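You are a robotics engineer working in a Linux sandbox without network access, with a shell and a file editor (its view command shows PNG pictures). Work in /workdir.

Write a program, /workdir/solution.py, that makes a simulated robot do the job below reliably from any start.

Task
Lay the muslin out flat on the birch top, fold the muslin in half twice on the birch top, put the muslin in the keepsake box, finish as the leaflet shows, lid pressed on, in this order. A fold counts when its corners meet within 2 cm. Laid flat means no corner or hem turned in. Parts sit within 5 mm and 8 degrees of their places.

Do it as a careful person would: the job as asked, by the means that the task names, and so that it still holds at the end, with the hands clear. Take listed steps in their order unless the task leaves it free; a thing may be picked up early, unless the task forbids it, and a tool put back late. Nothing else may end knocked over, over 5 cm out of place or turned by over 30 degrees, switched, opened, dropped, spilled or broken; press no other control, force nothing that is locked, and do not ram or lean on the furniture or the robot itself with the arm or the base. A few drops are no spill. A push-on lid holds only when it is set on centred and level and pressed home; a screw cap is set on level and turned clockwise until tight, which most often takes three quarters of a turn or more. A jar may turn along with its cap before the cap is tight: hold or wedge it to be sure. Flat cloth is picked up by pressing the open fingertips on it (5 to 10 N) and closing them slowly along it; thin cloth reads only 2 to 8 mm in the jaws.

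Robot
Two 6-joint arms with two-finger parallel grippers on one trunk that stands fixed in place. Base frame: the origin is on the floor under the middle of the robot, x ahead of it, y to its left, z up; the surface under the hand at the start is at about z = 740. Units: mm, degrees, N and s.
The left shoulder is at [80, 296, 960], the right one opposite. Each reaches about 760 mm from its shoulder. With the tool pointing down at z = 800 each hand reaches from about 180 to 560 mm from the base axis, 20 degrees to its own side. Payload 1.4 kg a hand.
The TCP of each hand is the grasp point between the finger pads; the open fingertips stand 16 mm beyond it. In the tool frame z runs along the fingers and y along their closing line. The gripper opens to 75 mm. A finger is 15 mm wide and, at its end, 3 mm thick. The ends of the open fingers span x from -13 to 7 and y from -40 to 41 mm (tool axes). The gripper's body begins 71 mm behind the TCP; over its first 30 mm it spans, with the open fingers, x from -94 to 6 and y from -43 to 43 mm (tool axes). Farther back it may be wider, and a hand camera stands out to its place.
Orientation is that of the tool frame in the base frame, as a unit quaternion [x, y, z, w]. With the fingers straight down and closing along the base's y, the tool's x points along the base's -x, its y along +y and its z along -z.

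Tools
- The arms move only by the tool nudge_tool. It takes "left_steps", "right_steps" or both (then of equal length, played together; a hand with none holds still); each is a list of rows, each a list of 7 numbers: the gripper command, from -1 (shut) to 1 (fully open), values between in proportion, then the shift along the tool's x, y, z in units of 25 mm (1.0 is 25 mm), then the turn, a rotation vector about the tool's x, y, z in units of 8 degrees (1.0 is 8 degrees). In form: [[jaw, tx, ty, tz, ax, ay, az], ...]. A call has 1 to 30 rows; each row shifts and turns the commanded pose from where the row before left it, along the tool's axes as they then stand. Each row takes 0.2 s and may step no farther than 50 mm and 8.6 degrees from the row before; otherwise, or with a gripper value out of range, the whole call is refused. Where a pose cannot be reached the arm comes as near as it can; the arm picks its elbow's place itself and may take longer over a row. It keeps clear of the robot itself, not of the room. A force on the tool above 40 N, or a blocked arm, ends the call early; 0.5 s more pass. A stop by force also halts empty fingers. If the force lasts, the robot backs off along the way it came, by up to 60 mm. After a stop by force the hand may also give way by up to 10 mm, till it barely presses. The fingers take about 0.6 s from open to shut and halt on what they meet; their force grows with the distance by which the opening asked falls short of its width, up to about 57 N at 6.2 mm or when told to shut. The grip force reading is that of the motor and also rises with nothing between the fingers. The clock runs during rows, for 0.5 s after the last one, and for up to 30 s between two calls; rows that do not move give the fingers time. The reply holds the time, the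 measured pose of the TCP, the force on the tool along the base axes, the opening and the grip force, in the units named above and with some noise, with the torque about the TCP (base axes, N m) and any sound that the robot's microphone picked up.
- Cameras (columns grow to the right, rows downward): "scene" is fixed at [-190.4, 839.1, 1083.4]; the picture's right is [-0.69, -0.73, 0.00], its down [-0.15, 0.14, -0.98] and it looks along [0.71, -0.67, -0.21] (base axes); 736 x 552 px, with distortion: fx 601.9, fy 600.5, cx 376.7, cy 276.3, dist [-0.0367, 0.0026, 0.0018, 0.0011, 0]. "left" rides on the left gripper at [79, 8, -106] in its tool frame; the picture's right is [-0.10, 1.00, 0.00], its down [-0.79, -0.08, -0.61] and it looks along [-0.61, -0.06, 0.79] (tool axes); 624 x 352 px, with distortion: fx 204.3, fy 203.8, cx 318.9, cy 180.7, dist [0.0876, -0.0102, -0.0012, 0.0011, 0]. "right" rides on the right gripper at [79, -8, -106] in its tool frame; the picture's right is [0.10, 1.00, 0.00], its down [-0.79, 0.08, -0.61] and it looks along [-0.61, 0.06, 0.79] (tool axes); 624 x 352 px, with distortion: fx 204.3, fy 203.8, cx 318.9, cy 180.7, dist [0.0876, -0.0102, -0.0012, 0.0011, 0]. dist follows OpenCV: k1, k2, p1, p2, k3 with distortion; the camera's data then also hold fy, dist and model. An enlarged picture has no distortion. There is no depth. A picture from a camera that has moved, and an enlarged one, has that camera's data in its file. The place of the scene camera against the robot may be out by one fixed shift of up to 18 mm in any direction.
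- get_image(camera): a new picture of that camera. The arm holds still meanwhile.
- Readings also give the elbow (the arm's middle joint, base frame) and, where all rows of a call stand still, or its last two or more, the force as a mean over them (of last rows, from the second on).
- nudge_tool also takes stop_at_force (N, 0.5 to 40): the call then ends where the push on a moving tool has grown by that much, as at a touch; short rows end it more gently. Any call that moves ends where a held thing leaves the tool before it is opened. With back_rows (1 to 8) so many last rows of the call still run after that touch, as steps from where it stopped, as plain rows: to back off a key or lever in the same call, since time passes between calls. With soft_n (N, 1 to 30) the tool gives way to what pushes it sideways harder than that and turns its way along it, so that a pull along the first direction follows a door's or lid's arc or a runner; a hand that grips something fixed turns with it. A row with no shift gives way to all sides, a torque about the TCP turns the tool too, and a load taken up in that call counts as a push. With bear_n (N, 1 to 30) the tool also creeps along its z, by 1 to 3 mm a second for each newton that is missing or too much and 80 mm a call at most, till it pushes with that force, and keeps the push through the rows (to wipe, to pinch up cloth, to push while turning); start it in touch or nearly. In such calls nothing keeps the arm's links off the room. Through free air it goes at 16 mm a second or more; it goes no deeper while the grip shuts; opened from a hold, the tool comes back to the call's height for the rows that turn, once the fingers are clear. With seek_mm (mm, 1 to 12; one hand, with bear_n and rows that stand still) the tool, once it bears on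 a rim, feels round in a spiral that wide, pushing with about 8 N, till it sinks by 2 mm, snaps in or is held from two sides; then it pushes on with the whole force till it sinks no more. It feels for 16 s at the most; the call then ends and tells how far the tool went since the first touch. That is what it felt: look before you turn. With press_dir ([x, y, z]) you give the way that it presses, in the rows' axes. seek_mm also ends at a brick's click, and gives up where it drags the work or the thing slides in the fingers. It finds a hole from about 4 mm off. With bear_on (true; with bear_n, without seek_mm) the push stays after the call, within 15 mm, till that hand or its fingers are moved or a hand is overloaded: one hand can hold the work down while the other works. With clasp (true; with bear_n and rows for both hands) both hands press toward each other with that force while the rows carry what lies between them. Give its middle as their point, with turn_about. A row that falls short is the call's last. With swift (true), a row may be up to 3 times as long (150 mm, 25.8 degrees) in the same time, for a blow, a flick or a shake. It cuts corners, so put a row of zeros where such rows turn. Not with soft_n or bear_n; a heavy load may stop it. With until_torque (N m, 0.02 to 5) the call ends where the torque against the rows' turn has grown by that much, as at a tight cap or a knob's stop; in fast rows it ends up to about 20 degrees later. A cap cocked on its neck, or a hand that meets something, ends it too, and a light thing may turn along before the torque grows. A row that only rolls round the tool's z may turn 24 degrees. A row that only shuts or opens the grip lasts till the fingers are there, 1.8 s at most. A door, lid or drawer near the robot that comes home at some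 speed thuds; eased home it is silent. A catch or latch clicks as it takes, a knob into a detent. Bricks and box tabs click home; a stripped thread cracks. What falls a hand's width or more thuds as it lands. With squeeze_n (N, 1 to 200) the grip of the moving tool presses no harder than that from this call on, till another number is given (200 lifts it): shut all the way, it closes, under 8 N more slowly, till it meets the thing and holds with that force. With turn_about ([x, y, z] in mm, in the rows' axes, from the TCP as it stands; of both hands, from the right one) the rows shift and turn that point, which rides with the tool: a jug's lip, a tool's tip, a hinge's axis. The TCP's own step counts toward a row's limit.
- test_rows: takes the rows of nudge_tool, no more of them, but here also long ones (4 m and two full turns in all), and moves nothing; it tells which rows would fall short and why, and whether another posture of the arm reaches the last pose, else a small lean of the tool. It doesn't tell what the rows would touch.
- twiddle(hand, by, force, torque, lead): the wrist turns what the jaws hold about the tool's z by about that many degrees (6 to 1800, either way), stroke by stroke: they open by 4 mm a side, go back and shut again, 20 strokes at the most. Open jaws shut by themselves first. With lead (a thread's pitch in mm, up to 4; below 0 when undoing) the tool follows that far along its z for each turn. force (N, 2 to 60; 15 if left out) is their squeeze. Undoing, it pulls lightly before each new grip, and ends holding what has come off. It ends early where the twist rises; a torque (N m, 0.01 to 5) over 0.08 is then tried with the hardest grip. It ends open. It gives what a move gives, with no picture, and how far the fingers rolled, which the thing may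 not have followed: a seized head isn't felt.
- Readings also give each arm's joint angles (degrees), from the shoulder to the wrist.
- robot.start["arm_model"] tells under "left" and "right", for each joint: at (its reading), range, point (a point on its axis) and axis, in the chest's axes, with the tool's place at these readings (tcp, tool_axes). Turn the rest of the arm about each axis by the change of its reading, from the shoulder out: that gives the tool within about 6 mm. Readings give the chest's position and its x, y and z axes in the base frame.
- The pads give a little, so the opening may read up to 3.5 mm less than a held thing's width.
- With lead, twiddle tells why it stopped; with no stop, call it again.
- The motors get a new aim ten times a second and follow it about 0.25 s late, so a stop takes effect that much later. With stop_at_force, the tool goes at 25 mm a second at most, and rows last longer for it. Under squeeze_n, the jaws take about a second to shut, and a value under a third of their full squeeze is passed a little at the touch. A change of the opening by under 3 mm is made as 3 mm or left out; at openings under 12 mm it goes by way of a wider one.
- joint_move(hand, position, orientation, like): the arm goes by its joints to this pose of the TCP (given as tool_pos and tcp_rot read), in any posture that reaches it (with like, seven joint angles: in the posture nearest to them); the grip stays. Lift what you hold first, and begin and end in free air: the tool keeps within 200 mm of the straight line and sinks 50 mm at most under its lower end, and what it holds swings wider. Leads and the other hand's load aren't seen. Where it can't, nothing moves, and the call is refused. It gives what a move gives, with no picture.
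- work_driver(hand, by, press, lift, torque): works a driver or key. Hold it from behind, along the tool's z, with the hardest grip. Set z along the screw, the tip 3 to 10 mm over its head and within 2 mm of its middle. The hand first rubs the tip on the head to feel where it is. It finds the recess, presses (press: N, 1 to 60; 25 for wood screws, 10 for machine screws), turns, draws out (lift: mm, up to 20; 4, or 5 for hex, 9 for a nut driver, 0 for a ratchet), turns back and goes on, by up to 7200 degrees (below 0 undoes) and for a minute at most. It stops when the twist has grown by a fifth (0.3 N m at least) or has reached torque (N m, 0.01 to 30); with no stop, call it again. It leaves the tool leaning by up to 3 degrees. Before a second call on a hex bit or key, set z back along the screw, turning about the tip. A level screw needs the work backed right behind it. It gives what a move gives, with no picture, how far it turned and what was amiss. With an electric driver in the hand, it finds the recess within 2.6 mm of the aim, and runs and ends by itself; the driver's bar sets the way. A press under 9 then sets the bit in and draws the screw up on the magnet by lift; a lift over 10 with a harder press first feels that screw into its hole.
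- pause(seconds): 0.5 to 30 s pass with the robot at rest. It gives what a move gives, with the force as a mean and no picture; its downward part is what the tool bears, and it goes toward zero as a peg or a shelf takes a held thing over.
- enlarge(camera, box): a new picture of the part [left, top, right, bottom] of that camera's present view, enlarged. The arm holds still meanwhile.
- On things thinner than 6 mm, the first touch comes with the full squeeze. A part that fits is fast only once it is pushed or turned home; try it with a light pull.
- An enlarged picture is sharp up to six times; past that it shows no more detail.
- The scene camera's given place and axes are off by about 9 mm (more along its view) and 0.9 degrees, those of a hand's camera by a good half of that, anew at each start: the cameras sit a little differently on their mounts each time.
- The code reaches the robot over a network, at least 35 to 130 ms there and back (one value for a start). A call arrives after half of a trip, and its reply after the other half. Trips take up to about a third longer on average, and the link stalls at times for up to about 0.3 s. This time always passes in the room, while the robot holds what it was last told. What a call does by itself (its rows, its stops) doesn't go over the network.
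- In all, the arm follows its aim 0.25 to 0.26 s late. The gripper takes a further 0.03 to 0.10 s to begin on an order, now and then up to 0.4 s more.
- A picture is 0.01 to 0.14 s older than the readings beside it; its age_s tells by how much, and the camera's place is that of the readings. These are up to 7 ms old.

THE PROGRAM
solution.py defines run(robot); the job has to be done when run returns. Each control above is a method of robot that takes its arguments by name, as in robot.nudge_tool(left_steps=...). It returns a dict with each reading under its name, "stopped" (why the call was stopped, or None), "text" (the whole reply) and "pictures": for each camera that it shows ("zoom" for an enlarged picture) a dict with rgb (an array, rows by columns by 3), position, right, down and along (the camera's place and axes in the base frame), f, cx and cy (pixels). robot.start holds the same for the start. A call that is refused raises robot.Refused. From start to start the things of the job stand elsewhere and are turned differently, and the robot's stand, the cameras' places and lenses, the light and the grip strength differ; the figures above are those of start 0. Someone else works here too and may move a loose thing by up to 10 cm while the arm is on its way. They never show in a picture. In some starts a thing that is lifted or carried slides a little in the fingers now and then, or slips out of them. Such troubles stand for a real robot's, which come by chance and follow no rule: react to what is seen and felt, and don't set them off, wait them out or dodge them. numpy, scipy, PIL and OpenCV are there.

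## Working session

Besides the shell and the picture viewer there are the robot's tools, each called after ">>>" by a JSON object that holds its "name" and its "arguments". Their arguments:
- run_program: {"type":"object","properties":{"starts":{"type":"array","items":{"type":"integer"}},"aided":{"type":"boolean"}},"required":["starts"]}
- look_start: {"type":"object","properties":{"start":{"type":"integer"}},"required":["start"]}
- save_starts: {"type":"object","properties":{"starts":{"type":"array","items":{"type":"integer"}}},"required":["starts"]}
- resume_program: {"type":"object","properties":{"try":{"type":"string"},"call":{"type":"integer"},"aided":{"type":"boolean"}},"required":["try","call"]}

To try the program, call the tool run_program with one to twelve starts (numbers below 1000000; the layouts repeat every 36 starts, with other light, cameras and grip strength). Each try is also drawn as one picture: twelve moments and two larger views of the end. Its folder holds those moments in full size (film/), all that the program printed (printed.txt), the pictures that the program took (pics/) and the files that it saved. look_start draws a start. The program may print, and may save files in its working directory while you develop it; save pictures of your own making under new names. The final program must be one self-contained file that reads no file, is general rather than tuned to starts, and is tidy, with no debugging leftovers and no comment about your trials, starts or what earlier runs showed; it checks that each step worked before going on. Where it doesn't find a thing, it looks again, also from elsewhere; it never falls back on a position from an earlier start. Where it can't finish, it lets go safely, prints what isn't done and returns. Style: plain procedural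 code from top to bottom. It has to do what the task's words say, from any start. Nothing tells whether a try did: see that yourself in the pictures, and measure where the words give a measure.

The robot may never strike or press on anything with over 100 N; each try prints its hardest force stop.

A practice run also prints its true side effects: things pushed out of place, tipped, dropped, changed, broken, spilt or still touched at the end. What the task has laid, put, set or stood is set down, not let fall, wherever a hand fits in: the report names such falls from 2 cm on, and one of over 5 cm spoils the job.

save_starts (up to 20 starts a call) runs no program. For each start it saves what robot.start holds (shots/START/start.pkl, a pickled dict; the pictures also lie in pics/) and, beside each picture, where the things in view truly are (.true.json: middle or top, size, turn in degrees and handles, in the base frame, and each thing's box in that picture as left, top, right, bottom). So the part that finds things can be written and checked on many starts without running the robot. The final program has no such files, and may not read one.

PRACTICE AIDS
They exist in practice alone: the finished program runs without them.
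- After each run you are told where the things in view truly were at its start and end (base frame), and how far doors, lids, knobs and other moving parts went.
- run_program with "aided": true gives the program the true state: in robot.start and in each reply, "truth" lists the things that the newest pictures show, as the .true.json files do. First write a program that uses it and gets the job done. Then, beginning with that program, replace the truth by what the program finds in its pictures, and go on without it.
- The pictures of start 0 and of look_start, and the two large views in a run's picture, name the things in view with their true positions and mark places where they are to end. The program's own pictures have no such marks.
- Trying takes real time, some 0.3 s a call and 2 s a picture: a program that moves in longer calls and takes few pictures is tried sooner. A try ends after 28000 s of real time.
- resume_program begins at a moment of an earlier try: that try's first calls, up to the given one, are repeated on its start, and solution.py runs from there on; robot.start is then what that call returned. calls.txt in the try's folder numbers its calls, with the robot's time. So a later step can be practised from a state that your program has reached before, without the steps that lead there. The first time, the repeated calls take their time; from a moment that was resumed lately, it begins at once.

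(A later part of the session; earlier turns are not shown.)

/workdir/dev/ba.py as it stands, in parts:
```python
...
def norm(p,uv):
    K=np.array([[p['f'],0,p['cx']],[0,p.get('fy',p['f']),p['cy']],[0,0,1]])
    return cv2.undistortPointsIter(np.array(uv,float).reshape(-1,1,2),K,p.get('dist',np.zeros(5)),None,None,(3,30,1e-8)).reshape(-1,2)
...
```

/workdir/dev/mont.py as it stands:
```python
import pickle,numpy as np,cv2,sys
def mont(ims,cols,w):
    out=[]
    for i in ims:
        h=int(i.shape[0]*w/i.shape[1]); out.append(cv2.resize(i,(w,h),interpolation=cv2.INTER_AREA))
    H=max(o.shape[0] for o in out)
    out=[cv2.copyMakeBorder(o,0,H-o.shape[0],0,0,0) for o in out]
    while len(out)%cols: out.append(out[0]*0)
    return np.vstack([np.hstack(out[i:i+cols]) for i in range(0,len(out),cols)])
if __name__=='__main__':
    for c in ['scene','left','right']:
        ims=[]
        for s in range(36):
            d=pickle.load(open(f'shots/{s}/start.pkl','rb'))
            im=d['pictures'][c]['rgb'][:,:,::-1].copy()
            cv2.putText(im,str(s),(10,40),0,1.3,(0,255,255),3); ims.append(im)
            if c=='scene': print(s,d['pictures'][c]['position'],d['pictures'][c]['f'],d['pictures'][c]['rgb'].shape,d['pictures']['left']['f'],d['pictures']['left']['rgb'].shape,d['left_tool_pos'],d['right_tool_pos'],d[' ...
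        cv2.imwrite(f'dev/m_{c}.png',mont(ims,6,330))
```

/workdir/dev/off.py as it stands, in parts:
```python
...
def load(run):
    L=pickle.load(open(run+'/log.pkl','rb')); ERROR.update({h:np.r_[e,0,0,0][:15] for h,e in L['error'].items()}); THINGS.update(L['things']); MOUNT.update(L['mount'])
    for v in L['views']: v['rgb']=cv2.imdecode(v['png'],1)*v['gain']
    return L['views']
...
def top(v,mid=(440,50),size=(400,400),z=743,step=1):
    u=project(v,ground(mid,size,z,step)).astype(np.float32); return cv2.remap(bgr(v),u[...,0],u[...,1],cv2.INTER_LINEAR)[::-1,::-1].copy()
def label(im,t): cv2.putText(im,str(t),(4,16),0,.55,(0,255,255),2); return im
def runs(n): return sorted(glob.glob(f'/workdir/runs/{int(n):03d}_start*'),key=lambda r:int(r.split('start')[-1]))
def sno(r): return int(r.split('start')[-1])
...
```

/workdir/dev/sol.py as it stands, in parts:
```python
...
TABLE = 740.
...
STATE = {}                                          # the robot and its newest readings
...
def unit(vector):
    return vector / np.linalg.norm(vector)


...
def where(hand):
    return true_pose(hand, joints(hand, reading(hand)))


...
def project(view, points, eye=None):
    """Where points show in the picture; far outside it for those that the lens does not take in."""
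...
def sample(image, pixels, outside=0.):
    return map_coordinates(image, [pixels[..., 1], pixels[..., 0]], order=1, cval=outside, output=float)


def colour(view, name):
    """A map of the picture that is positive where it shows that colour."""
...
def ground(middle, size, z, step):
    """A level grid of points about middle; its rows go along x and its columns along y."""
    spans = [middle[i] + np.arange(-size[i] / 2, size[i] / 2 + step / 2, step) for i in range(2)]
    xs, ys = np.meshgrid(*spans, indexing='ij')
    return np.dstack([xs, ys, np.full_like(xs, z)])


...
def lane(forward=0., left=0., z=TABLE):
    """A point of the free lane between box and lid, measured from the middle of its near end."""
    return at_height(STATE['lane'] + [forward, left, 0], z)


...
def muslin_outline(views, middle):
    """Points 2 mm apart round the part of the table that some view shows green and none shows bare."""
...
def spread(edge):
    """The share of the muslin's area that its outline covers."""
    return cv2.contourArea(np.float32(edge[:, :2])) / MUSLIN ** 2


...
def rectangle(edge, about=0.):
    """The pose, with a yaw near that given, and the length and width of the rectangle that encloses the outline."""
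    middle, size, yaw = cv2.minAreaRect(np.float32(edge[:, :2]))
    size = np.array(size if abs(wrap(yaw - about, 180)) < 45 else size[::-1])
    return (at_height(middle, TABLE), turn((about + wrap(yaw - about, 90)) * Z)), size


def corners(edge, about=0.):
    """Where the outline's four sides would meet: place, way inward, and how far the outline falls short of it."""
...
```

View /workdir/dev/b.png

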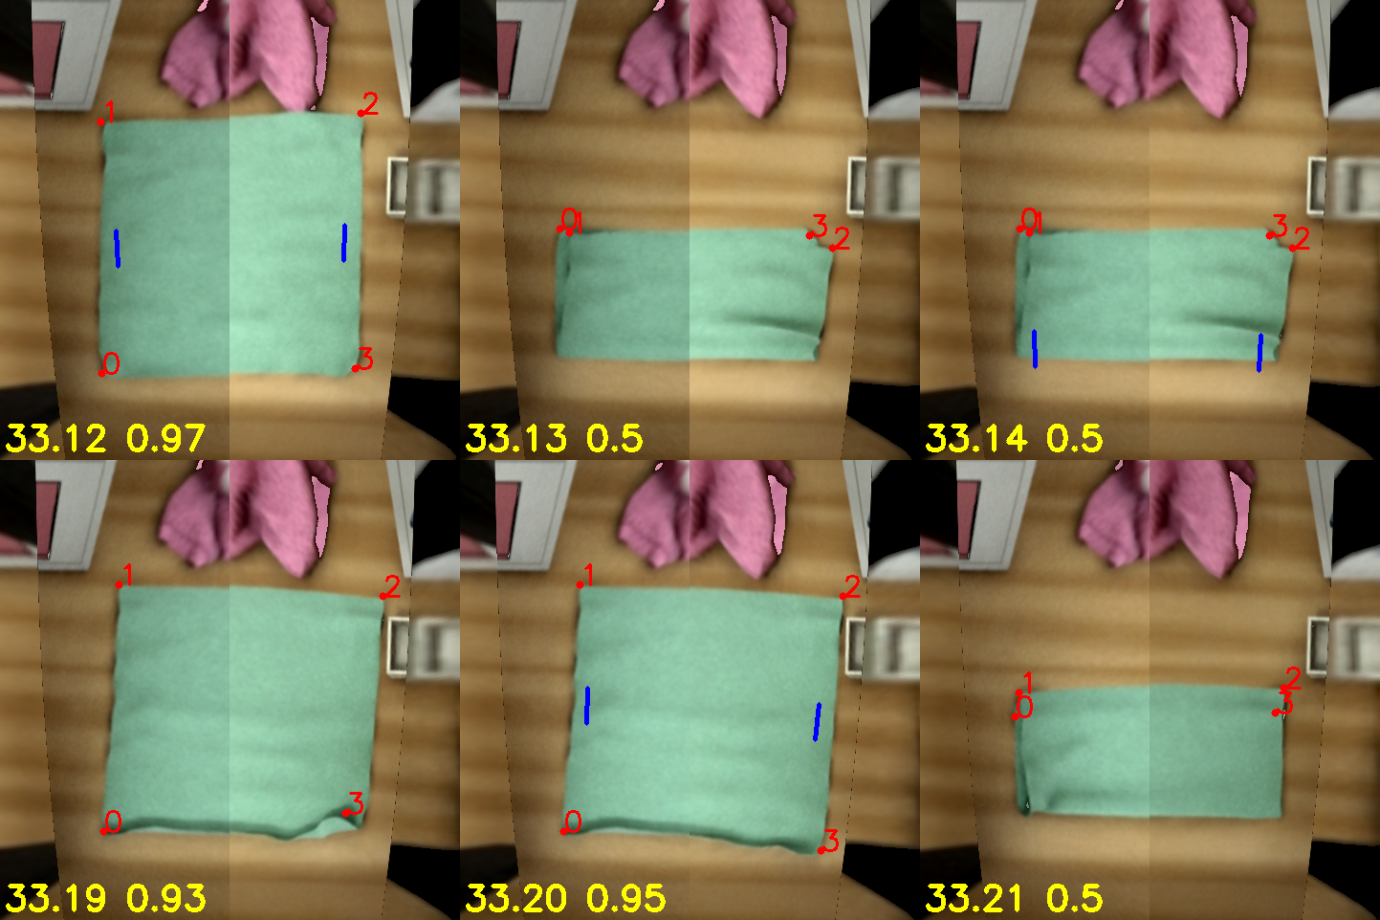

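View /workdir/dev/a.png

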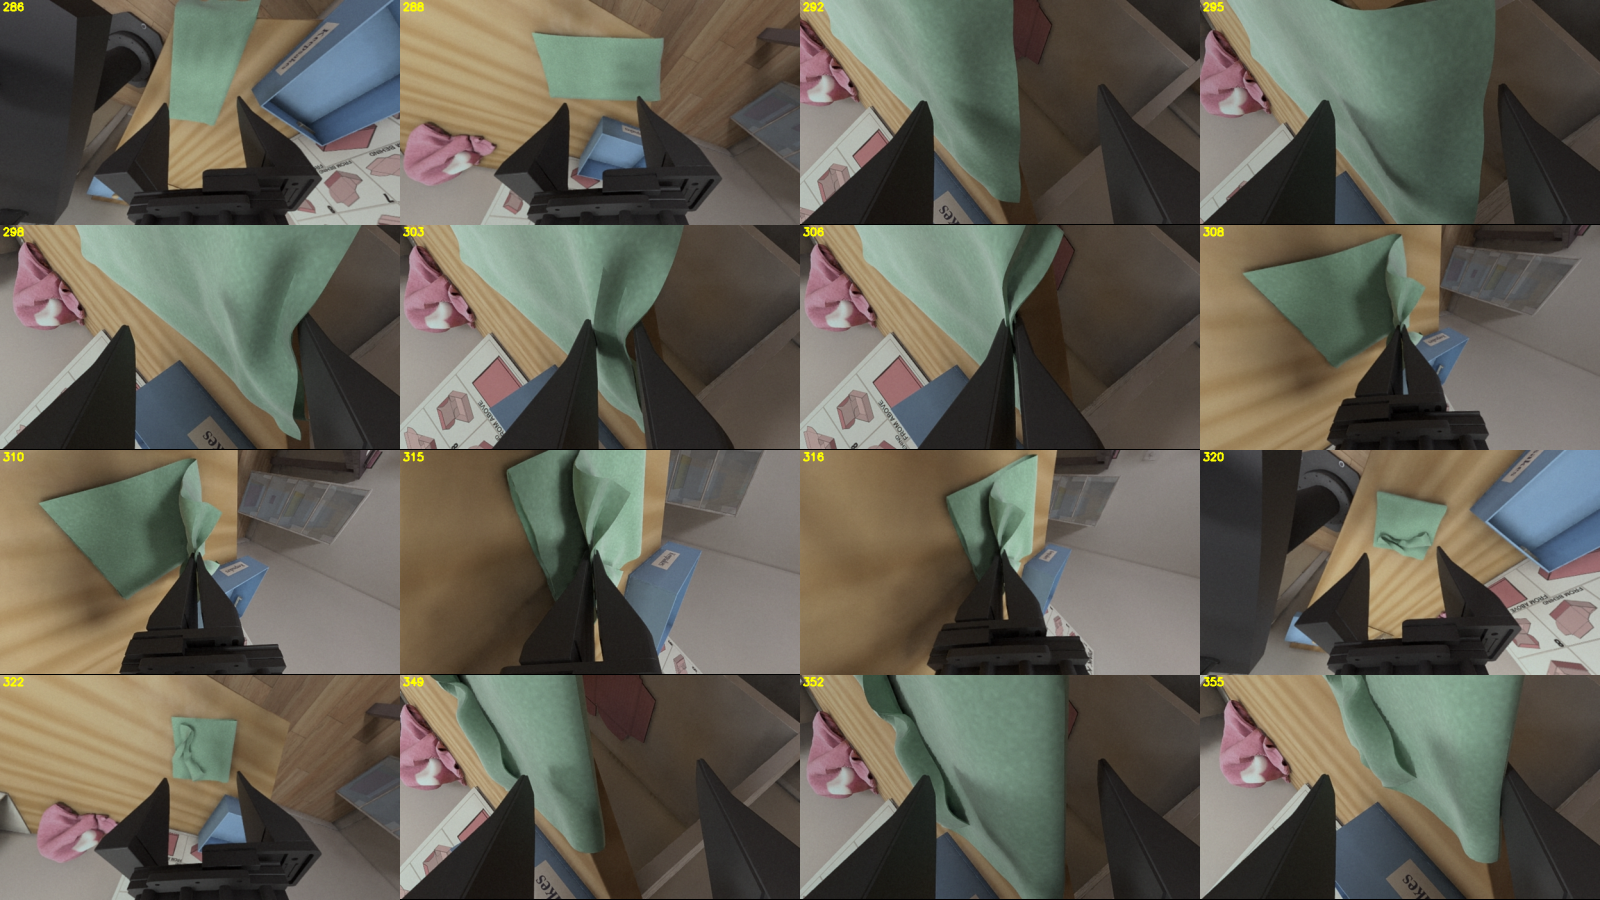

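```bash
cd /workdir; for f in runs/124_start*/out.txt runs/125_start*/out.txt; do grep -q "mid muslin" $f || continue; echo "== $f"; awk '/took muslin/&&!a{print;a=1} /mid muslin/&&!b{print;b=1} /down muslin/&&!c{print;c=1} /MEET twice/&&!d{print;d=1} / ends \[/&&!e{sub(/.*length/,"length");print;e=1}' $f | sed 's/^\[[^]]*\] //; s/ 0\.[0-9]* [0-9.]* {}//' | cut -c1-170; done
```

```text
== runs/124_start0/out.txt
took muslin (332,554,16) (421,304,1) (415,300,1) (323,557,6)
mid muslin (386,344,70) (421,304,1) (415,300,1) (391,359,77)
down muslin (410,307,7) (420,304,1) (415,300,1) (413,313,20)
length 277.7091243020459 seen lap 14.92779256564167 lap [ 0.1 36.6  0. ] start [271.  511.4 740. ] final [345.  315.1 764.3] yaw 20.25014040322955
MEET twice [ 8. 13. 11.  7. 17. 20.]
== runs/124_start1/out.txt
took muslin (304,535,-20) (410,305,1) (430,318,1) (320,559,18)
mid muslin (372,405,89) (410,306,1) (430,319,1) (385,357,83)
down muslin (395,350,45) (411,306,1) (431,318,1) (410,315,22)
length 279.4537499465416 seen lap 20.668932789956724 lap [-2.8 45.2  0. ] start [276.3 513.  740. ] final [347.2 331.5 764.1] yaw 21.34837026476174
MEET twice [32. 40. 25. 25. 12. 18.]
== runs/124_start15/out.txt
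took muslin (274,533,1) (277,522,2) (360,292,1) (355,301,1)
mid muslin (327,392,88) (327,390,76) (365,296,1) (361,306,1)
down muslin (341,329,44) (338,332,34) (364,296,3) (360,305,1)
length 277.6487164022876 seen lap 9.228873662385856 lap [-0.1 43.   0. ] start [228.1 518.  740. ] final [285.9 324.  763.4] yaw 18.418239774446388
MEET twice [10. 41. 35. 40. 33. 10.]
== runs/124_start2/out.txt
took muslin (325,557,9) (422,300,1) (424,302,3) (333,557,13)
mid muslin (392,352,76) (422,301,1) (424,302,3) (393,343,64)
down muslin (415,306,23) (422,300,1) (424,302,3) (416,304,8)
length 277.0046225533239 seen lap 19.82475747902966 lap [ 0.4 32.7  0. ] start [273.6 514.4 740. ] final [348.2 310.7 763.1] yaw 19.746260926063115
MEET twice [9. 8. 6. 3. 7. 4.]
== runs/124_start21/out.txt
took muslin (324,563,26) (427,314,2) (424,305,2) (324,557,10)
mid muslin (389,353,85) (427,314,3) (424,306,2) (389,369,81)
down muslin (413,309,27) (426,314,3) (424,306,2) (411,323,28)
length 276.7608470907801 seen lap 17.252767800917 lap [-2.4 40.   0. ] start [275.1 514.5 740. ] final [345.4 324.9 763.7] yaw 20.716259297762505
MEET twice [14. 10. 18.  8. 19. 23.]
== runs/124_start3/out.txt
took muslin (327,559,3) (428,304,1) (399,292,1) (323,546,-1)
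mid muslin (398,350,75) (428,304,1) (399,292,1) (392,363,73)
down muslin (426,308,15) (427,303,1) (399,292,1) (421,319,19)
length 274.84713144263526 seen lap 17.21669854890225 lap [ 0.5 31.6  0. ] start [272.2 513.1 740. ] final [357.8 311.  764.3] yaw 21.39888927485583
MEET twice [14. 41. 14. 31. 24. 43.]
== runs/124_start35/out.txt
took muslin (335,555,0) (331,550,0) (417,293,1) (419,300,9)
mid muslin (400,344,73) (392,366,76) (417,293,1) (418,300,9)
down muslin (419,295,16) (412,307,31) (417,293,1) (418,298,8)
length 276.9990902618424 seen lap 15.562075957679166 lap [ 0.5 29.7  0. ] start [274.6 514.2 740. ] final [344.1 300.3 764. ] yaw 18.280685882070085
MEET twice [15.  7.  4. 17. 14.  7.]
== runs/124_start6/out.txt
took muslin (322,560,9) (427,310,1) (429,312,10) (331,565,16)
mid muslin (392,372,87) (427,311,1) (428,313,10) (396,353,77)
down muslin (416,321,29) (427,311,1) (428,313,11) (425,317,20)
length 277.8260622272396 seen lap 16.17804000087746 lap [-2.1 38.6  0. ] start [272.9 515.1 740. ] final [348.7 326.1 763.7] yaw 21.34485259709372
MEET twice [14. 12.  9.  2.  8.  6.]
== runs/124_start8/out.txt
took muslin (329,565,18) (423,311,3) (420,307,5) (324,556,4)
mid muslin (393,359,81) (423,311,3) (420,307,5) (390,383,82)
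down muslin (413,315,17) (424,311,2) (420,307,4) (411,335,23)
length 277.19713216156885 seen lap 19.944524146813823 lap [-2.7 45.2  0. ] start [273.  512.4 740. ] final [341.6 330.8 763.8] yaw 20.299400749906027
MEET twice [14. 12. 20.  6. 27. 29.]
== runs/125_start0/out.txt
took muslin (429,314,2) (430,316,4) (325,570,14) (321,558,-13)
mid muslin (429,314,2) (430,317,4) (407,344,81) (361,422,58)
down muslin (429,314,2) (430,316,5) (430,302,21) (388,373,16)
length 277.9957313452545 seen lap 9.296000395564443 lap [ 0.1 28.   0. ] start [273.  513.9 740. ] final [353.6 314.9 763.1] yaw 22.325966002264604
MEET twice [ 4. 15. 72. 15. 71. 84.]
== runs/125_start15/out.txt
took muslin (277,563,7) (377,314,16) (371,311,13) (282,557,6)
mid muslin (356,354,83) (377,314,16) (371,311,13) (354,363,71)
down muslin (371,309,23) (377,314,17) (371,311,13) (367,322,18)
length 275.18153773325287 seen lap 16.892681392352575 lap [-1.1 31.9  0. ] start [223.3 511.8 740. ] final [293.1 319.4 763.3] yaw 20.70973473755394
MEET twice [ 7.  4. 14.  6. 10. 11.]
== runs/125_start2/out.txt
took muslin (339,560,17) (428,304,1) (424,299,5) (335,556,12)
mid muslin (398,334,71) (428,304,1) (424,299,5) (397,350,69)
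down muslin (427,292,14) (427,302,1) (424,298,4) (422,302,15)
length 277.9594976176757 seen lap 19.39238458904745 lap [-1.  23.8  0. ] start [275.2 514.8 740. ] final [353.1 301.6 764. ] yaw 19.507324174658166
MEET twice [8. 9. 9. 6. 3. 9.]
== runs/125_start3/out.txt
took muslin (332,571,12) (441,325,2) (444,321,1) (333,565,10)
mid muslin (422,361,82) (441,325,2) (444,321,1) (417,368,78)
down muslin (442,308,14) (443,325,2) (444,321,1) (439,315,15)
length 276.75395890970566 seen lap 16.698899817236125 lap [-0.5 24.9  0. ] start [276.  517.1 740. ] final [366.6 314.3 763.5] yaw 24.26709849969957
MEET twice [15. 10.  9.  5.  9.  6.]
== runs/125_start33/out.txt
took muslin (204,533,-27) (213,564,2) (347,322,6) (319,316,1)
mid muslin (186,455,89) (231,466,112) (347,323,6) (319,317,1)
down muslin (309,365,44) (347,327,19) (346,323,6) (319,317,1)
length 278.27603777872406 seen lap 4.576132491775093 lap [-0.2 26.3  0. ] start [167.4 511.  740. ] final [273.7 318.  763.8] yaw 27.31998618285185
MEET twice [28. 26. 34.  3. 31. 29.]
== runs/125_start35/out.txt
took muslin (329,566,15) (426,310,1) (430,309,6) (330,565,16)
mid muslin (397,345,82) (426,311,1) (430,311,6) (395,340,80)
down muslin (421,301,23) (426,311,1) (429,311,7) (420,300,19)
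length 277.6484593288774 seen lap 15.613873764146371 lap [-0.9 29.9  0. ] start [275.4 514.4 740. ] final [347.7 315.3 764.5] yaw 20.271503860405446
MEET twice [11. 11.  2.  4. 12. 13.]
== runs/125_start5/out.txt
took muslin (348,471,9) (426,212,7) (426,209,11) (351,471,9)
mid muslin (396,253,81) (426,212,7) (426,209,11) (391,239,72)
down muslin (415,211,23) (428,212,3) (428,209,6) (406,204,5)
length 276.79718068905856 seen lap 18.76086600989577 lap [-1.4 32.9  0. ] start [295.5 422.  740. ] final [346.8 223.2 763.6] yaw 14.443831994147828
MEET twice [17. 14. 13.  4.  9. 10.]
== runs/125_start6/out.txt
took muslin (334,566,7) (451,325,16) (448,321,13) (336,567,6)
mid muslin (416,355,73) (451,325,16) (448,321,13) (417,361,69)
down muslin (443,314,16) (454,325,11) (449,321,12) (445,319,13)
length 277.91671009981434 seen lap 16.057932673316387 lap [-0.1 24.1  0. ] start [280.2 520.1 740. ] final [375.1 316.1 763.9] yaw 24.70338028527129
MEET twice [15.  8.  8.  7.  7.  2.]
== runs/125_start8/out.txt
took muslin (336,564,7) (447,323,5) (455,322,1) (338,566,6)
mid muslin (416,358,72) (447,323,5) (455,322,1) (417,363,70)
down muslin (444,318,15) (448,323,5) (455,322,1) (446,322,12)
length 276.5992372731848 seen lap 16.957882302206844 lap [ 0.2 24.4  0. ] start [281.3 518.3 740. ] final [375.3 315.8 764.5] yaw 24.709991653599587
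MEET twice [10. 12.  7.  6.  6. 10.]
```

```bash
cd /workdir/dev; cat > t74.py <<'EOF'
from off import *
import re
def dark(views, edge, show=False):
    grid = ground(edge.mean(0), (400, 400), TABLE + 2, 2.)
    mask = cv2.fillPoly(np.zeros(grid.shape[:2], np.uint8), [np.int32((edge - grid[0, 0])[:, 1::-1] / 2 + .5)], 1)
    inner = cv2.erode(mask, np.ones((3, 3), np.uint8)) > 0
    out=[]
    for v in views:
        at=project(v,grid); level=np.float32(sample(v['rgb'][...,1],at))
        ok=inner&(sample(colour(v,'green'),at)>0)
        closed=cv2.morphologyEx(level*inner+0, cv2.MORPH_CLOSE, np.ones((11,11),np.uint8))
        big=cv2.dilate(level*ok,np.ones((11,11),np.uint8))
        out.append((level<.72*big)&inner&(level>.2))
    return out
rows=[];ims=[]
for run in (124,125):
  for r in runs(run):
    V=load(r); STATE.update(pickle.load(open(r+'/log.pkl','rb'))['state']); O=[v for v in V if 'see_muslin' in v['tag']]
    txt=open(r+'/out.txt').read().split('\n'); n=-1; flat=[]
    for l in txt:
        if ' look ' in l and 'muslin' in l: n=int(l.split('look ')[1].split()[0])
        if 'FLAT' in l: flat.append([n,None])
        if 'MEET once' in l: flat[-1][1]=sorted(float(x) for x in re.findall(r'\d+',l.split('once')[1]))[:2]
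    for n,err in flat:
        res=[]
        for k in (n,n+1):
            vs=O[2*k:2*k+2]
            if len(vs)<2: continue
            e=muslin_outline(vs,lane(120)); d=dark(vs,e); res.append([int(x.sum()*4) for x in d])
            if k==n:
                a=top(vs[0],e.mean(0),(320,320),742,1); b=top(vs[1],e.mean(0),(320,320),742,1); im=np.where((np.arange(321)[None]<160)[...,None],a,b).copy(); ims.append(label(im,f'{run}_{sno(r)} {err}')); area=spread(e)
        print(run,sno(r),n,err,res,round(area,3),O[2*n+1]['truth']['muslin']['lies_open'],O[2*n+1]['truth']['muslin']['top_z'])
cv2.imwrite('a.png',mont(ims,6,260))
EOF
python3 t74.py
```

```text
124 0 7 [8.0, 10.0] [[780, 4], [0, 4]] 1.016 0.98 753.0
124 1 7 [24.0, 25.0] [[1004, 636], [1564, 428]] 0.997 0.96 757.0
124 2 5 [3.0, 14.0] [[100, 556], [176, 4]] 1.005 0.99 752.0
124 3 7 [16.0, 32.0] [[296, 664], [20, 104]] 0.975 0.98 754.0
124 6 3 [8.0, 9.0] [[156, 0], [32, 32]] 0.996 0.97 751.0
124 8 7 [6.0, 18.0] [[548, 308], [0, 28]] 0.991 0.98 755.0Traceback (most recent call last):
  File "/workdir/dev/t74.py", line 23, in <module>
    if 'MEET once' in l: flat[-1][1]=sorted(float(x) for x in re.findall(r'\d+',l.split('once')[1]))[:2]
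                         ~~~~^^^^
IndexError: list index out of range
```

View /workdir/dev/a.png

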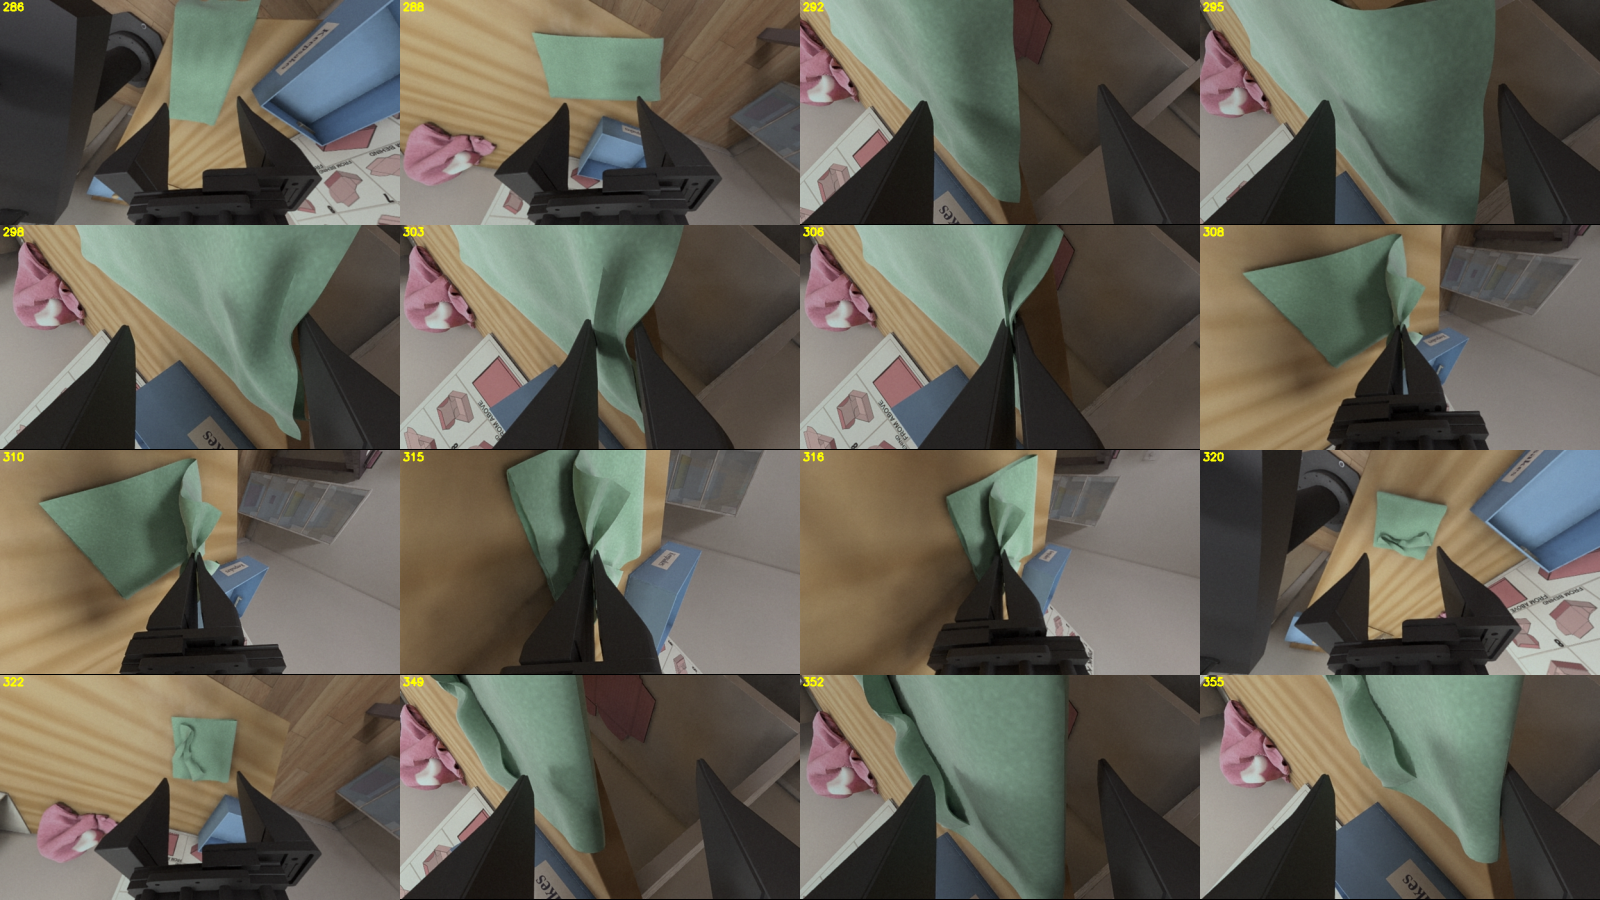

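```bash
cd /workdir/dev; sed -i "s/if 'MEET once' in l:/if 'MEET once' in l and flat:/" t74.py; python3 t74.py
```

```text
124 0 7 [8.0, 10.0] [[780, 4], [0, 4]] 1.016 0.98 753.0
124 1 7 [24.0, 25.0] [[1004, 636], [1564, 428]] 0.997 0.96 757.0
124 2 5 [3.0, 14.0] [[100, 556], [176, 4]] 1.005 0.99 752.0
124 3 7 [16.0, 32.0] [[296, 664], [20, 104]] 0.975 0.98 754.0
124 6 3 [8.0, 9.0] [[156, 0], [32, 32]] 0.996 0.97 751.0
124 8 7 [6.0, 18.0] [[548, 308], [0, 28]] 0.991 0.98 755.0
124 21 3 [7.0, 13.0] [[396, 376], [4, 4]] 0.987 0.97 751.0
124 33 9 [4.0, 4.0] [[196, 8], [100, 0]] 0.989 0.98 752.0
124 35 4 [9.0, 11.0] [[232, 0], [4, 0]] 1.002 0.98 751.0
125 0 4 [4.0, 8.0] [[268, 0], [0, 24]] 1.003 0.99 750.0
125 2 8 [7.0, 8.0] [[152, 156], [8, 56]] 1.01 0.99 750.0
125 3 5 [5.0, 5.0] [[316, 68], [0, 60]] 0.977 0.97 752.0
125 5 14 [5.0, 7.0] [[192, 424], [48, 0]] 0.978 0.96 754.0
125 6 6 [2.0, 7.0] [[340, 204], [0, 180]] 1.0 0.97 753.0
125 8 6 [1.0, 8.0] [[436, 748], [0, 84]] 0.998 0.98 750.0
125 15 8 [6.0, 9.0] [[268, 1156], [4, 4]] 0.994 0.98 754.0
125 33 12 [13.0, 28.0] [[596, 4], [180, 292]] 0.997 0.97 754.0
125 33 20 [26.0, 28.0] [[1044, 1148], [184, 20]] 0.972 0.95 757.0
125 35 4 [3.0, 6.0] [[164, 0], [60, 0]] 1.005 0.99 750.0
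```

View /workdir/dev/a.png

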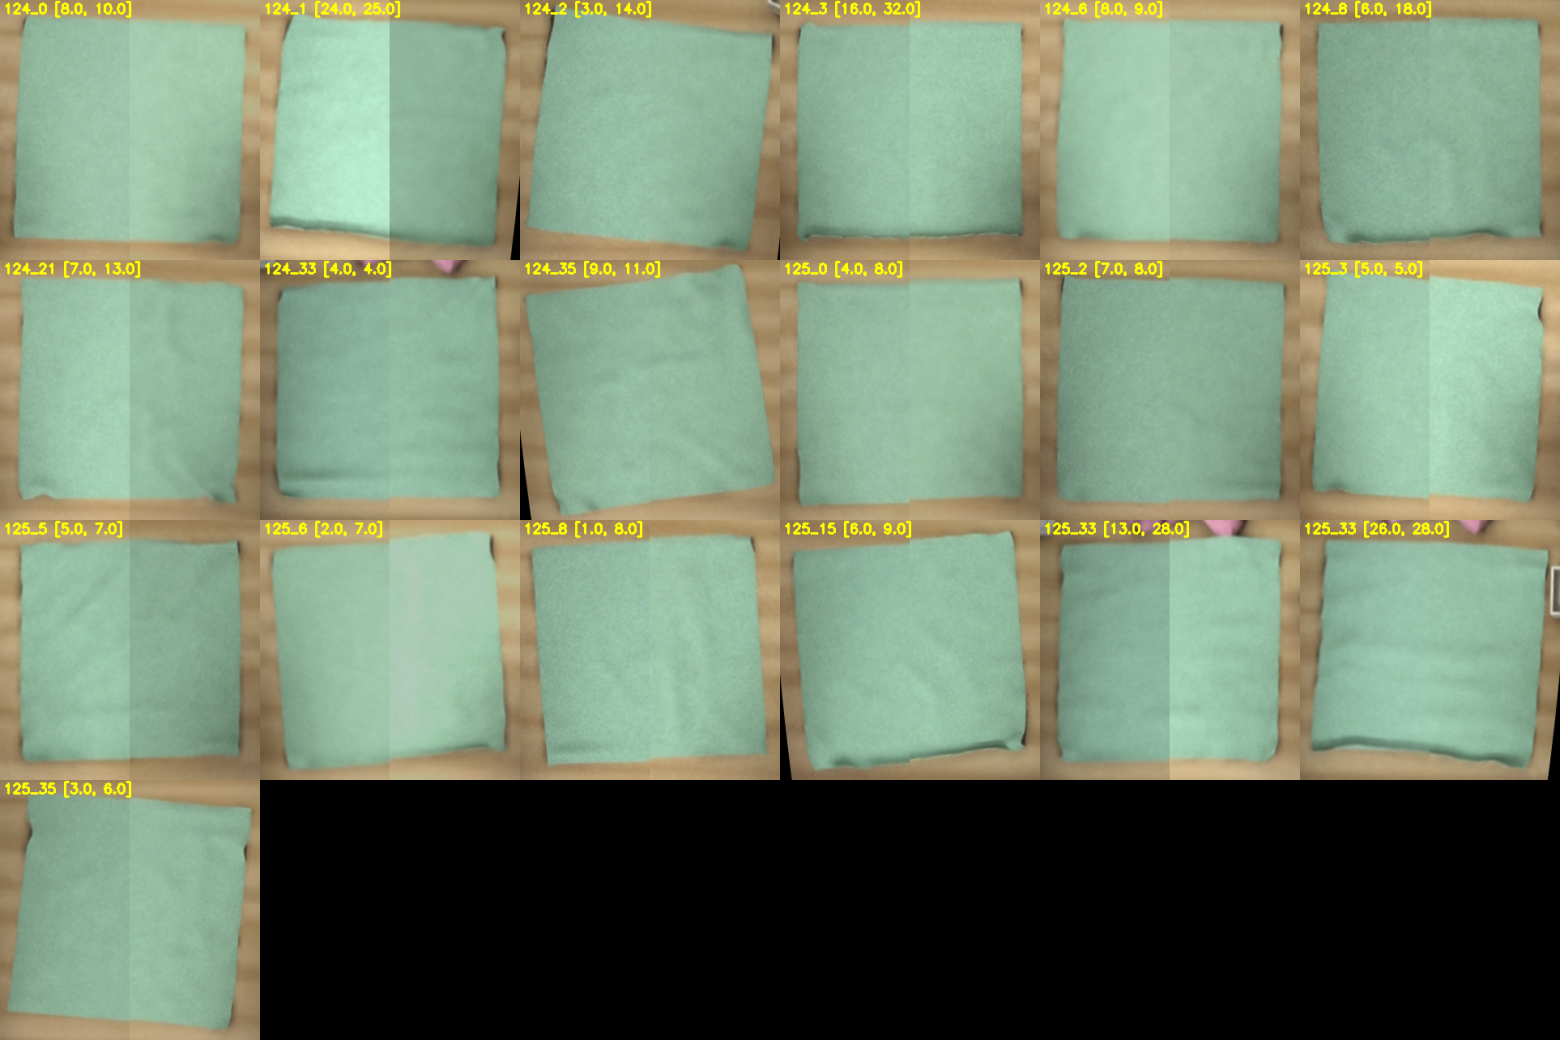

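```bash
cd /workdir/dev; cat > t75.py <<'EOF'
from off import *
import re
def hem_shade(views, edge):
    found = corners(edge); a, b = found[-1, 'left'][0], found[-1, 'right'][0]
    inward = unit(np.cross(a - b, Z))
    grid = np.linspace(a, b, 30)[2:-2, None] + np.arange(2, 40, 2)[:, None] * inward + 2 * Z
    levels = np.array([sample(view['rgb'][..., 1], project(view, grid)) for view in views])
    ratio = np.min(levels[..., :-5].min(-1) / (levels[..., -5:].mean(-1)+.01), 0)
    return np.percentile(ratio,[25,50,75])
for run in (124,125):
  for r in runs(run):
    V=load(r); STATE.update(pickle.load(open(r+'/log.pkl','rb'))['state']); O=[v for v in V if 'see_muslin' in v['tag']]
    txt=open(r+'/out.txt').read().split('\n'); n=-1; flat=[]
    for l in txt:
        if ' look ' in l and 'muslin' in l: n=int(l.split('look ')[1].split()[0])
        if 'FLAT' in l: flat.append([n,None])
        if 'MEET once' in l and flat: flat[-1][1]=sorted(float(x) for x in re.findall(r'\d+',l.split('once')[1]))[:2]
    for n,err in flat:
        vs=O[2*n:2*n+2]; e=muslin_outline(vs,lane(120)); print(run,sno(r),err,(100*hem_shade(vs,e)).round(), round(spread(e),3))
ims=[]
for run in (121,124,125):
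  for r in runs(run):
    V=load(r); STATE.update(pickle.load(open(r+'/log.pkl','rb'))['state'])
    W=[v for v in V if 'watch_muslin' in v['tag'] and 'fold_again' in v['tag'] and 'draw_muslin' not in v['tag']][-2:]
    if len(W)<2: continue
    m=W[1]['truth']['muslin']; C=np.array(m['own_corners']); D=np.linalg.norm(C[:,None]-C,axis=-1).max()
    mid=np.array(m['centre']); ims.append(label(np.hstack([top(v,mid,(190,190),746,1) for v in W]),f'{run}_{sno(r)} {D:.0f}'))
cv2.imwrite('a.png',mont(ims,4,390))
EOF
python3 t75.py
```

```text
124 0 [8.0, 10.0] [92. 93. 95.] 1.016
124 1 [24.0, 25.0] [60. 64. 74.] 0.997
124 2 [3.0, 14.0] [92. 93. 94.] 1.005
124 3 [16.0, 32.0] [67. 70. 72.] 0.975
124 6 [8.0, 9.0] [83. 87. 89.] 0.996
124 8 [6.0, 18.0] [66. 71. 72.] 0.991
124 21 [7.0, 13.0] [90. 94. 96.] 0.987
124 33 [4.0, 4.0] [95. 97. 97.] 0.989
124 35 [9.0, 11.0] [90. 93. 95.] 1.002
125 0 [4.0, 8.0] [90. 94. 96.] 1.003
125 2 [7.0, 8.0] [91. 93. 95.] 1.01
125 3 [5.0, 5.0] [89. 93. 95.] 0.977
125 5 [5.0, 7.0] [83. 89. 94.] 0.978
125 6 [2.0, 7.0] [77. 84. 87.] 1.0
125 8 [1.0, 8.0] [90. 93. 95.] 0.998
125 15 [6.0, 9.0] [60. 63. 68.] 0.994
125 33 [13.0, 28.0] [87. 90. 93.] 0.997
125 33 [26.0, 28.0] [59. 62. 63.] 0.972
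125 35 [3.0, 6.0] [94. 95. 96.] 1.005
```

View /workdir/dev/a.png

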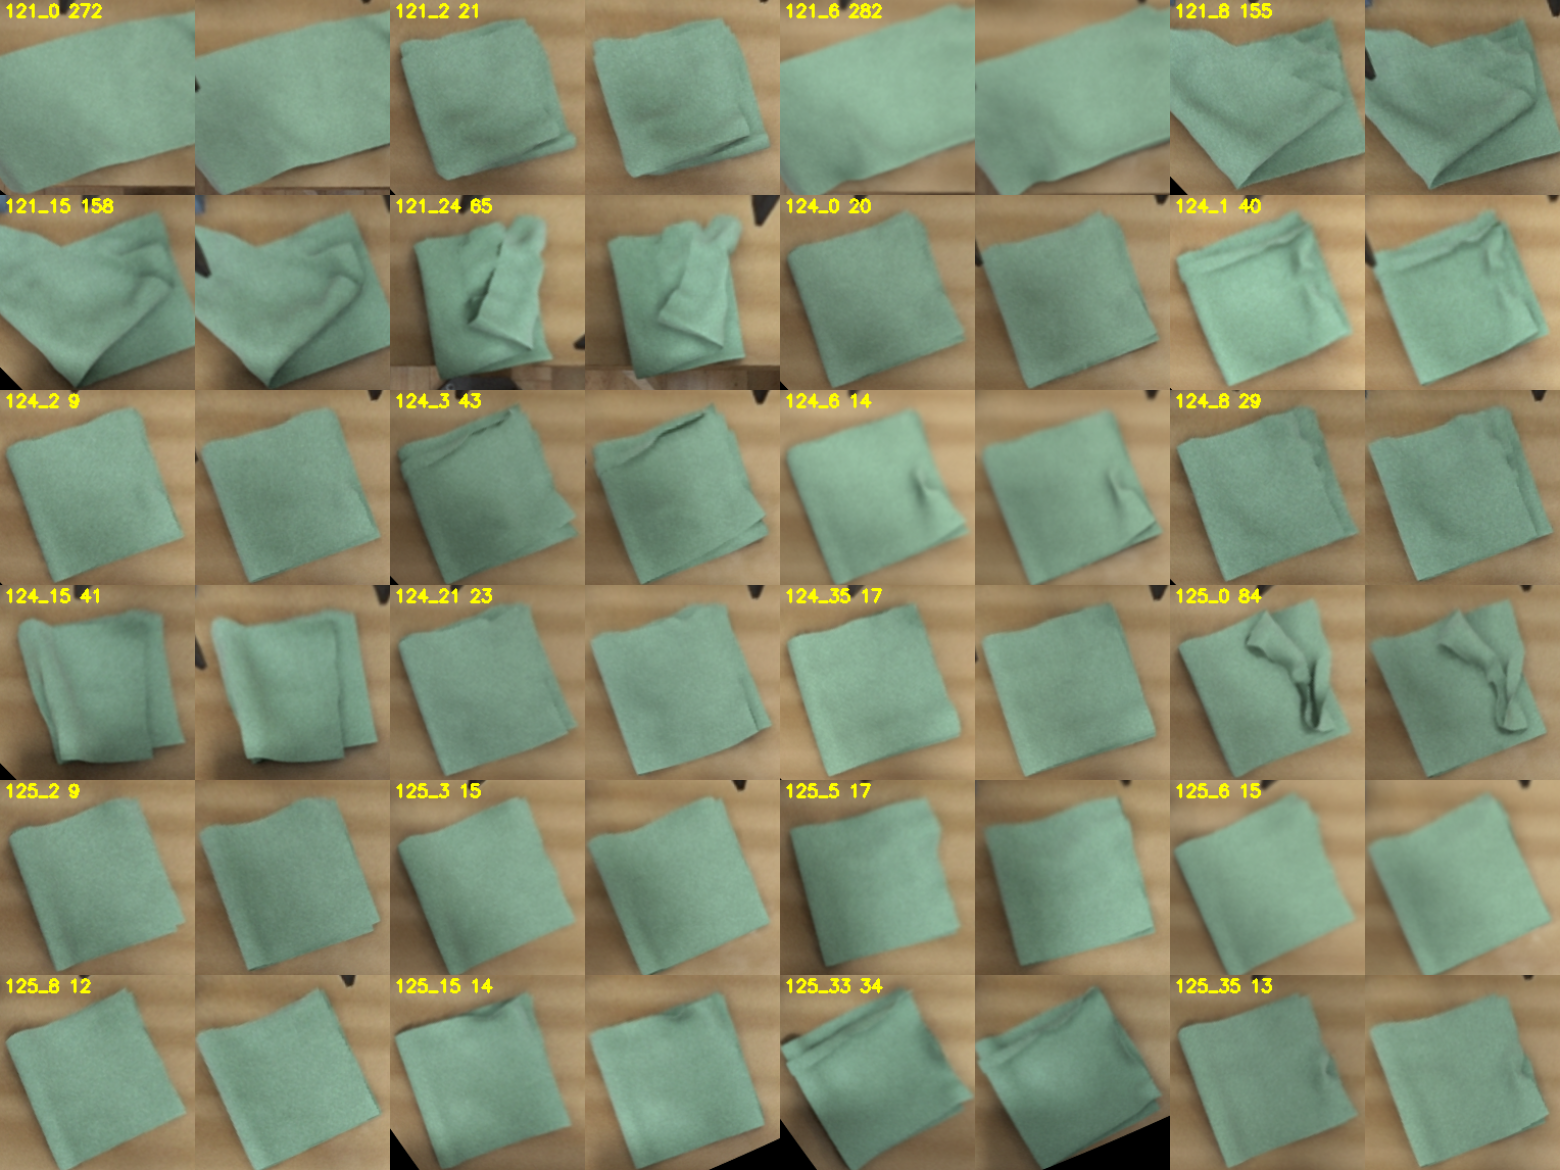

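```bash
cd /workdir/dev; cat > t76.py <<'EOF'
from off import *
import re
def creases(views, edge, er, th):
    grid = ground(edge.mean(0), (220, 220), TABLE + 5, 1.)
    mask = cv2.fillPoly(np.zeros(grid.shape[:2], np.uint8), [np.int32((edge - grid[0, 0])[:, 1::-1] + .5)], 1)
    inner = cv2.distanceTransform(mask, cv2.DIST_L2, 5) > er
    st=[]
    for view in views:
        level = np.log(sample(view['rgb'][..., 1], project(view, grid)) + .05)
        fine = cv2.GaussianBlur(level, (0, 0), 1.5)
        g=np.hypot(*np.gradient(fine))
        st.append(g)
    g=np.max(st,0)
    return int(np.sum((g>th)&inner)), g*inner
ims=[]
for run in (121,124,125):
  for r in runs(run):
    V=load(r); STATE.update(pickle.load(open(r+'/log.pkl','rb'))['state'])
    W=[v for v in V if 'watch_muslin' in v['tag'] and 'fold_again' in v['tag'] and 'draw_muslin' not in v['tag']][-2:]
    if len(W)<2: continue
    m=W[1]['truth']['muslin']; C=np.array(m['own_corners']); D=np.linalg.norm(C[:,None]-C,axis=-1).max()
    if D>200: continue
    e=muslin_outline(W,m['centre']); print(run,sno(r),round(D),rectangle(e,20)[1],round(spread(e),3),np.array([c[2] for c in corners(e,20).values()]).round(),[creases(W,e,er,th)[0] for er in (12,17) for th in (.012,.017,.025)])
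    ims.append(label(np.dstack([np.uint8(np.clip(creases(W,e,8,0)[1][::-1,::-1]*8000,0,255))]*3),f'{run}_{sno(r)} {D:.0f}'))
cv2.imwrite('a.png',mont(ims,6,221))
EOF
python3 t76.py
```

```text
121 2 21 [145.9 143.9] 0.259 [5. 3. 4. 8.] [2184, 776, 422, 1625, 356, 106]
121 8 155 [168.7 198. ] 0.326 [ 1.  1. 29. -7.] [5761, 3419, 1978, 4718, 2692, 1529]
121 15 158 [179.9 200. ] 0.343 [ 1.  4. 34. -7.] [6502, 4329, 2770, 5584, 3724, 2406]
121 24 65 [144.5 131.8] 0.218 [ 4. -1.  1. -2.] [4690, 3382, 2293, 3663, 2595, 1938]
124 0 20 [144.1 139.4] 0.259 [2. 1. 3. 5.] [421, 24, 0, 262, 12, 0]
124 1 40 [138.1 138.7] 0.25 [3. 3. 3. 6.] [3685, 2621, 1460, 2938, 2166, 1232]
124 2 9 [144.2 138.7] 0.259 [1. 1. 2. 5.] [301, 15, 0, 205, 5, 0]
124 3 43 [145.4 140.4] 0.263 [2. 4. 5. 5.] [2070, 991, 628, 1405, 597, 332]
124 6 14 [145.1 141. ] 0.259 [ 2. -1.  5.  3.] [1170, 760, 437, 1051, 708, 416]
124 8 29 [145.1 140.6] 0.263 [2. 1. 0. 6.] [1514, 657, 262, 1074, 389, 159]
124 15 41 [156.2 141.7] 0.254 [-0. 12. -0.  6.] [4068, 1573, 433, 3085, 1048, 245]
124 21 23 [146.9 140.7] 0.262 [3. 6. 3. 5.] [343, 200, 109, 51, 7, 1]
124 35 17 [143.3 139.5] 0.26 [2. 2. 2. 4.] [159, 15, 0, 78, 0, 0]
125 0 84 [144.3 141.8] 0.25 [ 2. -3.  2.  4.] [4768, 3808, 3051, 4015, 3226, 2587]
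125 2 9 [147.8 137.1] 0.259 [1. 7. 2. 7.] [641, 208, 0, 331, 45, 0]
125 3 15 [144.4 136. ] 0.253 [3. 1. 2. 5.] [601, 118, 0, 358, 21, 0]
125 5 17 [141.4 141.1] 0.26 [ 2.  3. -1.  4.] [657, 34, 0, 602, 34, 0]
125 6 15 [142.9 141.3] 0.261 [2. 0. 0. 7.] [114, 0, 0, 21, 0, 0]
125 8 12 [144.2 137.6] 0.253 [2. 2. 2. 1.] [465, 79, 0, 172, 2, 0]
125 15 14 [141.4 138. ] 0.257 [2. 2. 3. 2.] [1075, 374, 147, 461, 129, 51]
125 33 34 [145.6 141.3] 0.259 [-1.  9.  5.  2.] [3296, 1677, 578, 2165, 976, 277]
125 35 13 [145.6 136.8] 0.253 [2. 6. 1. 4.] [719, 207, 41, 403, 104, 12]
```

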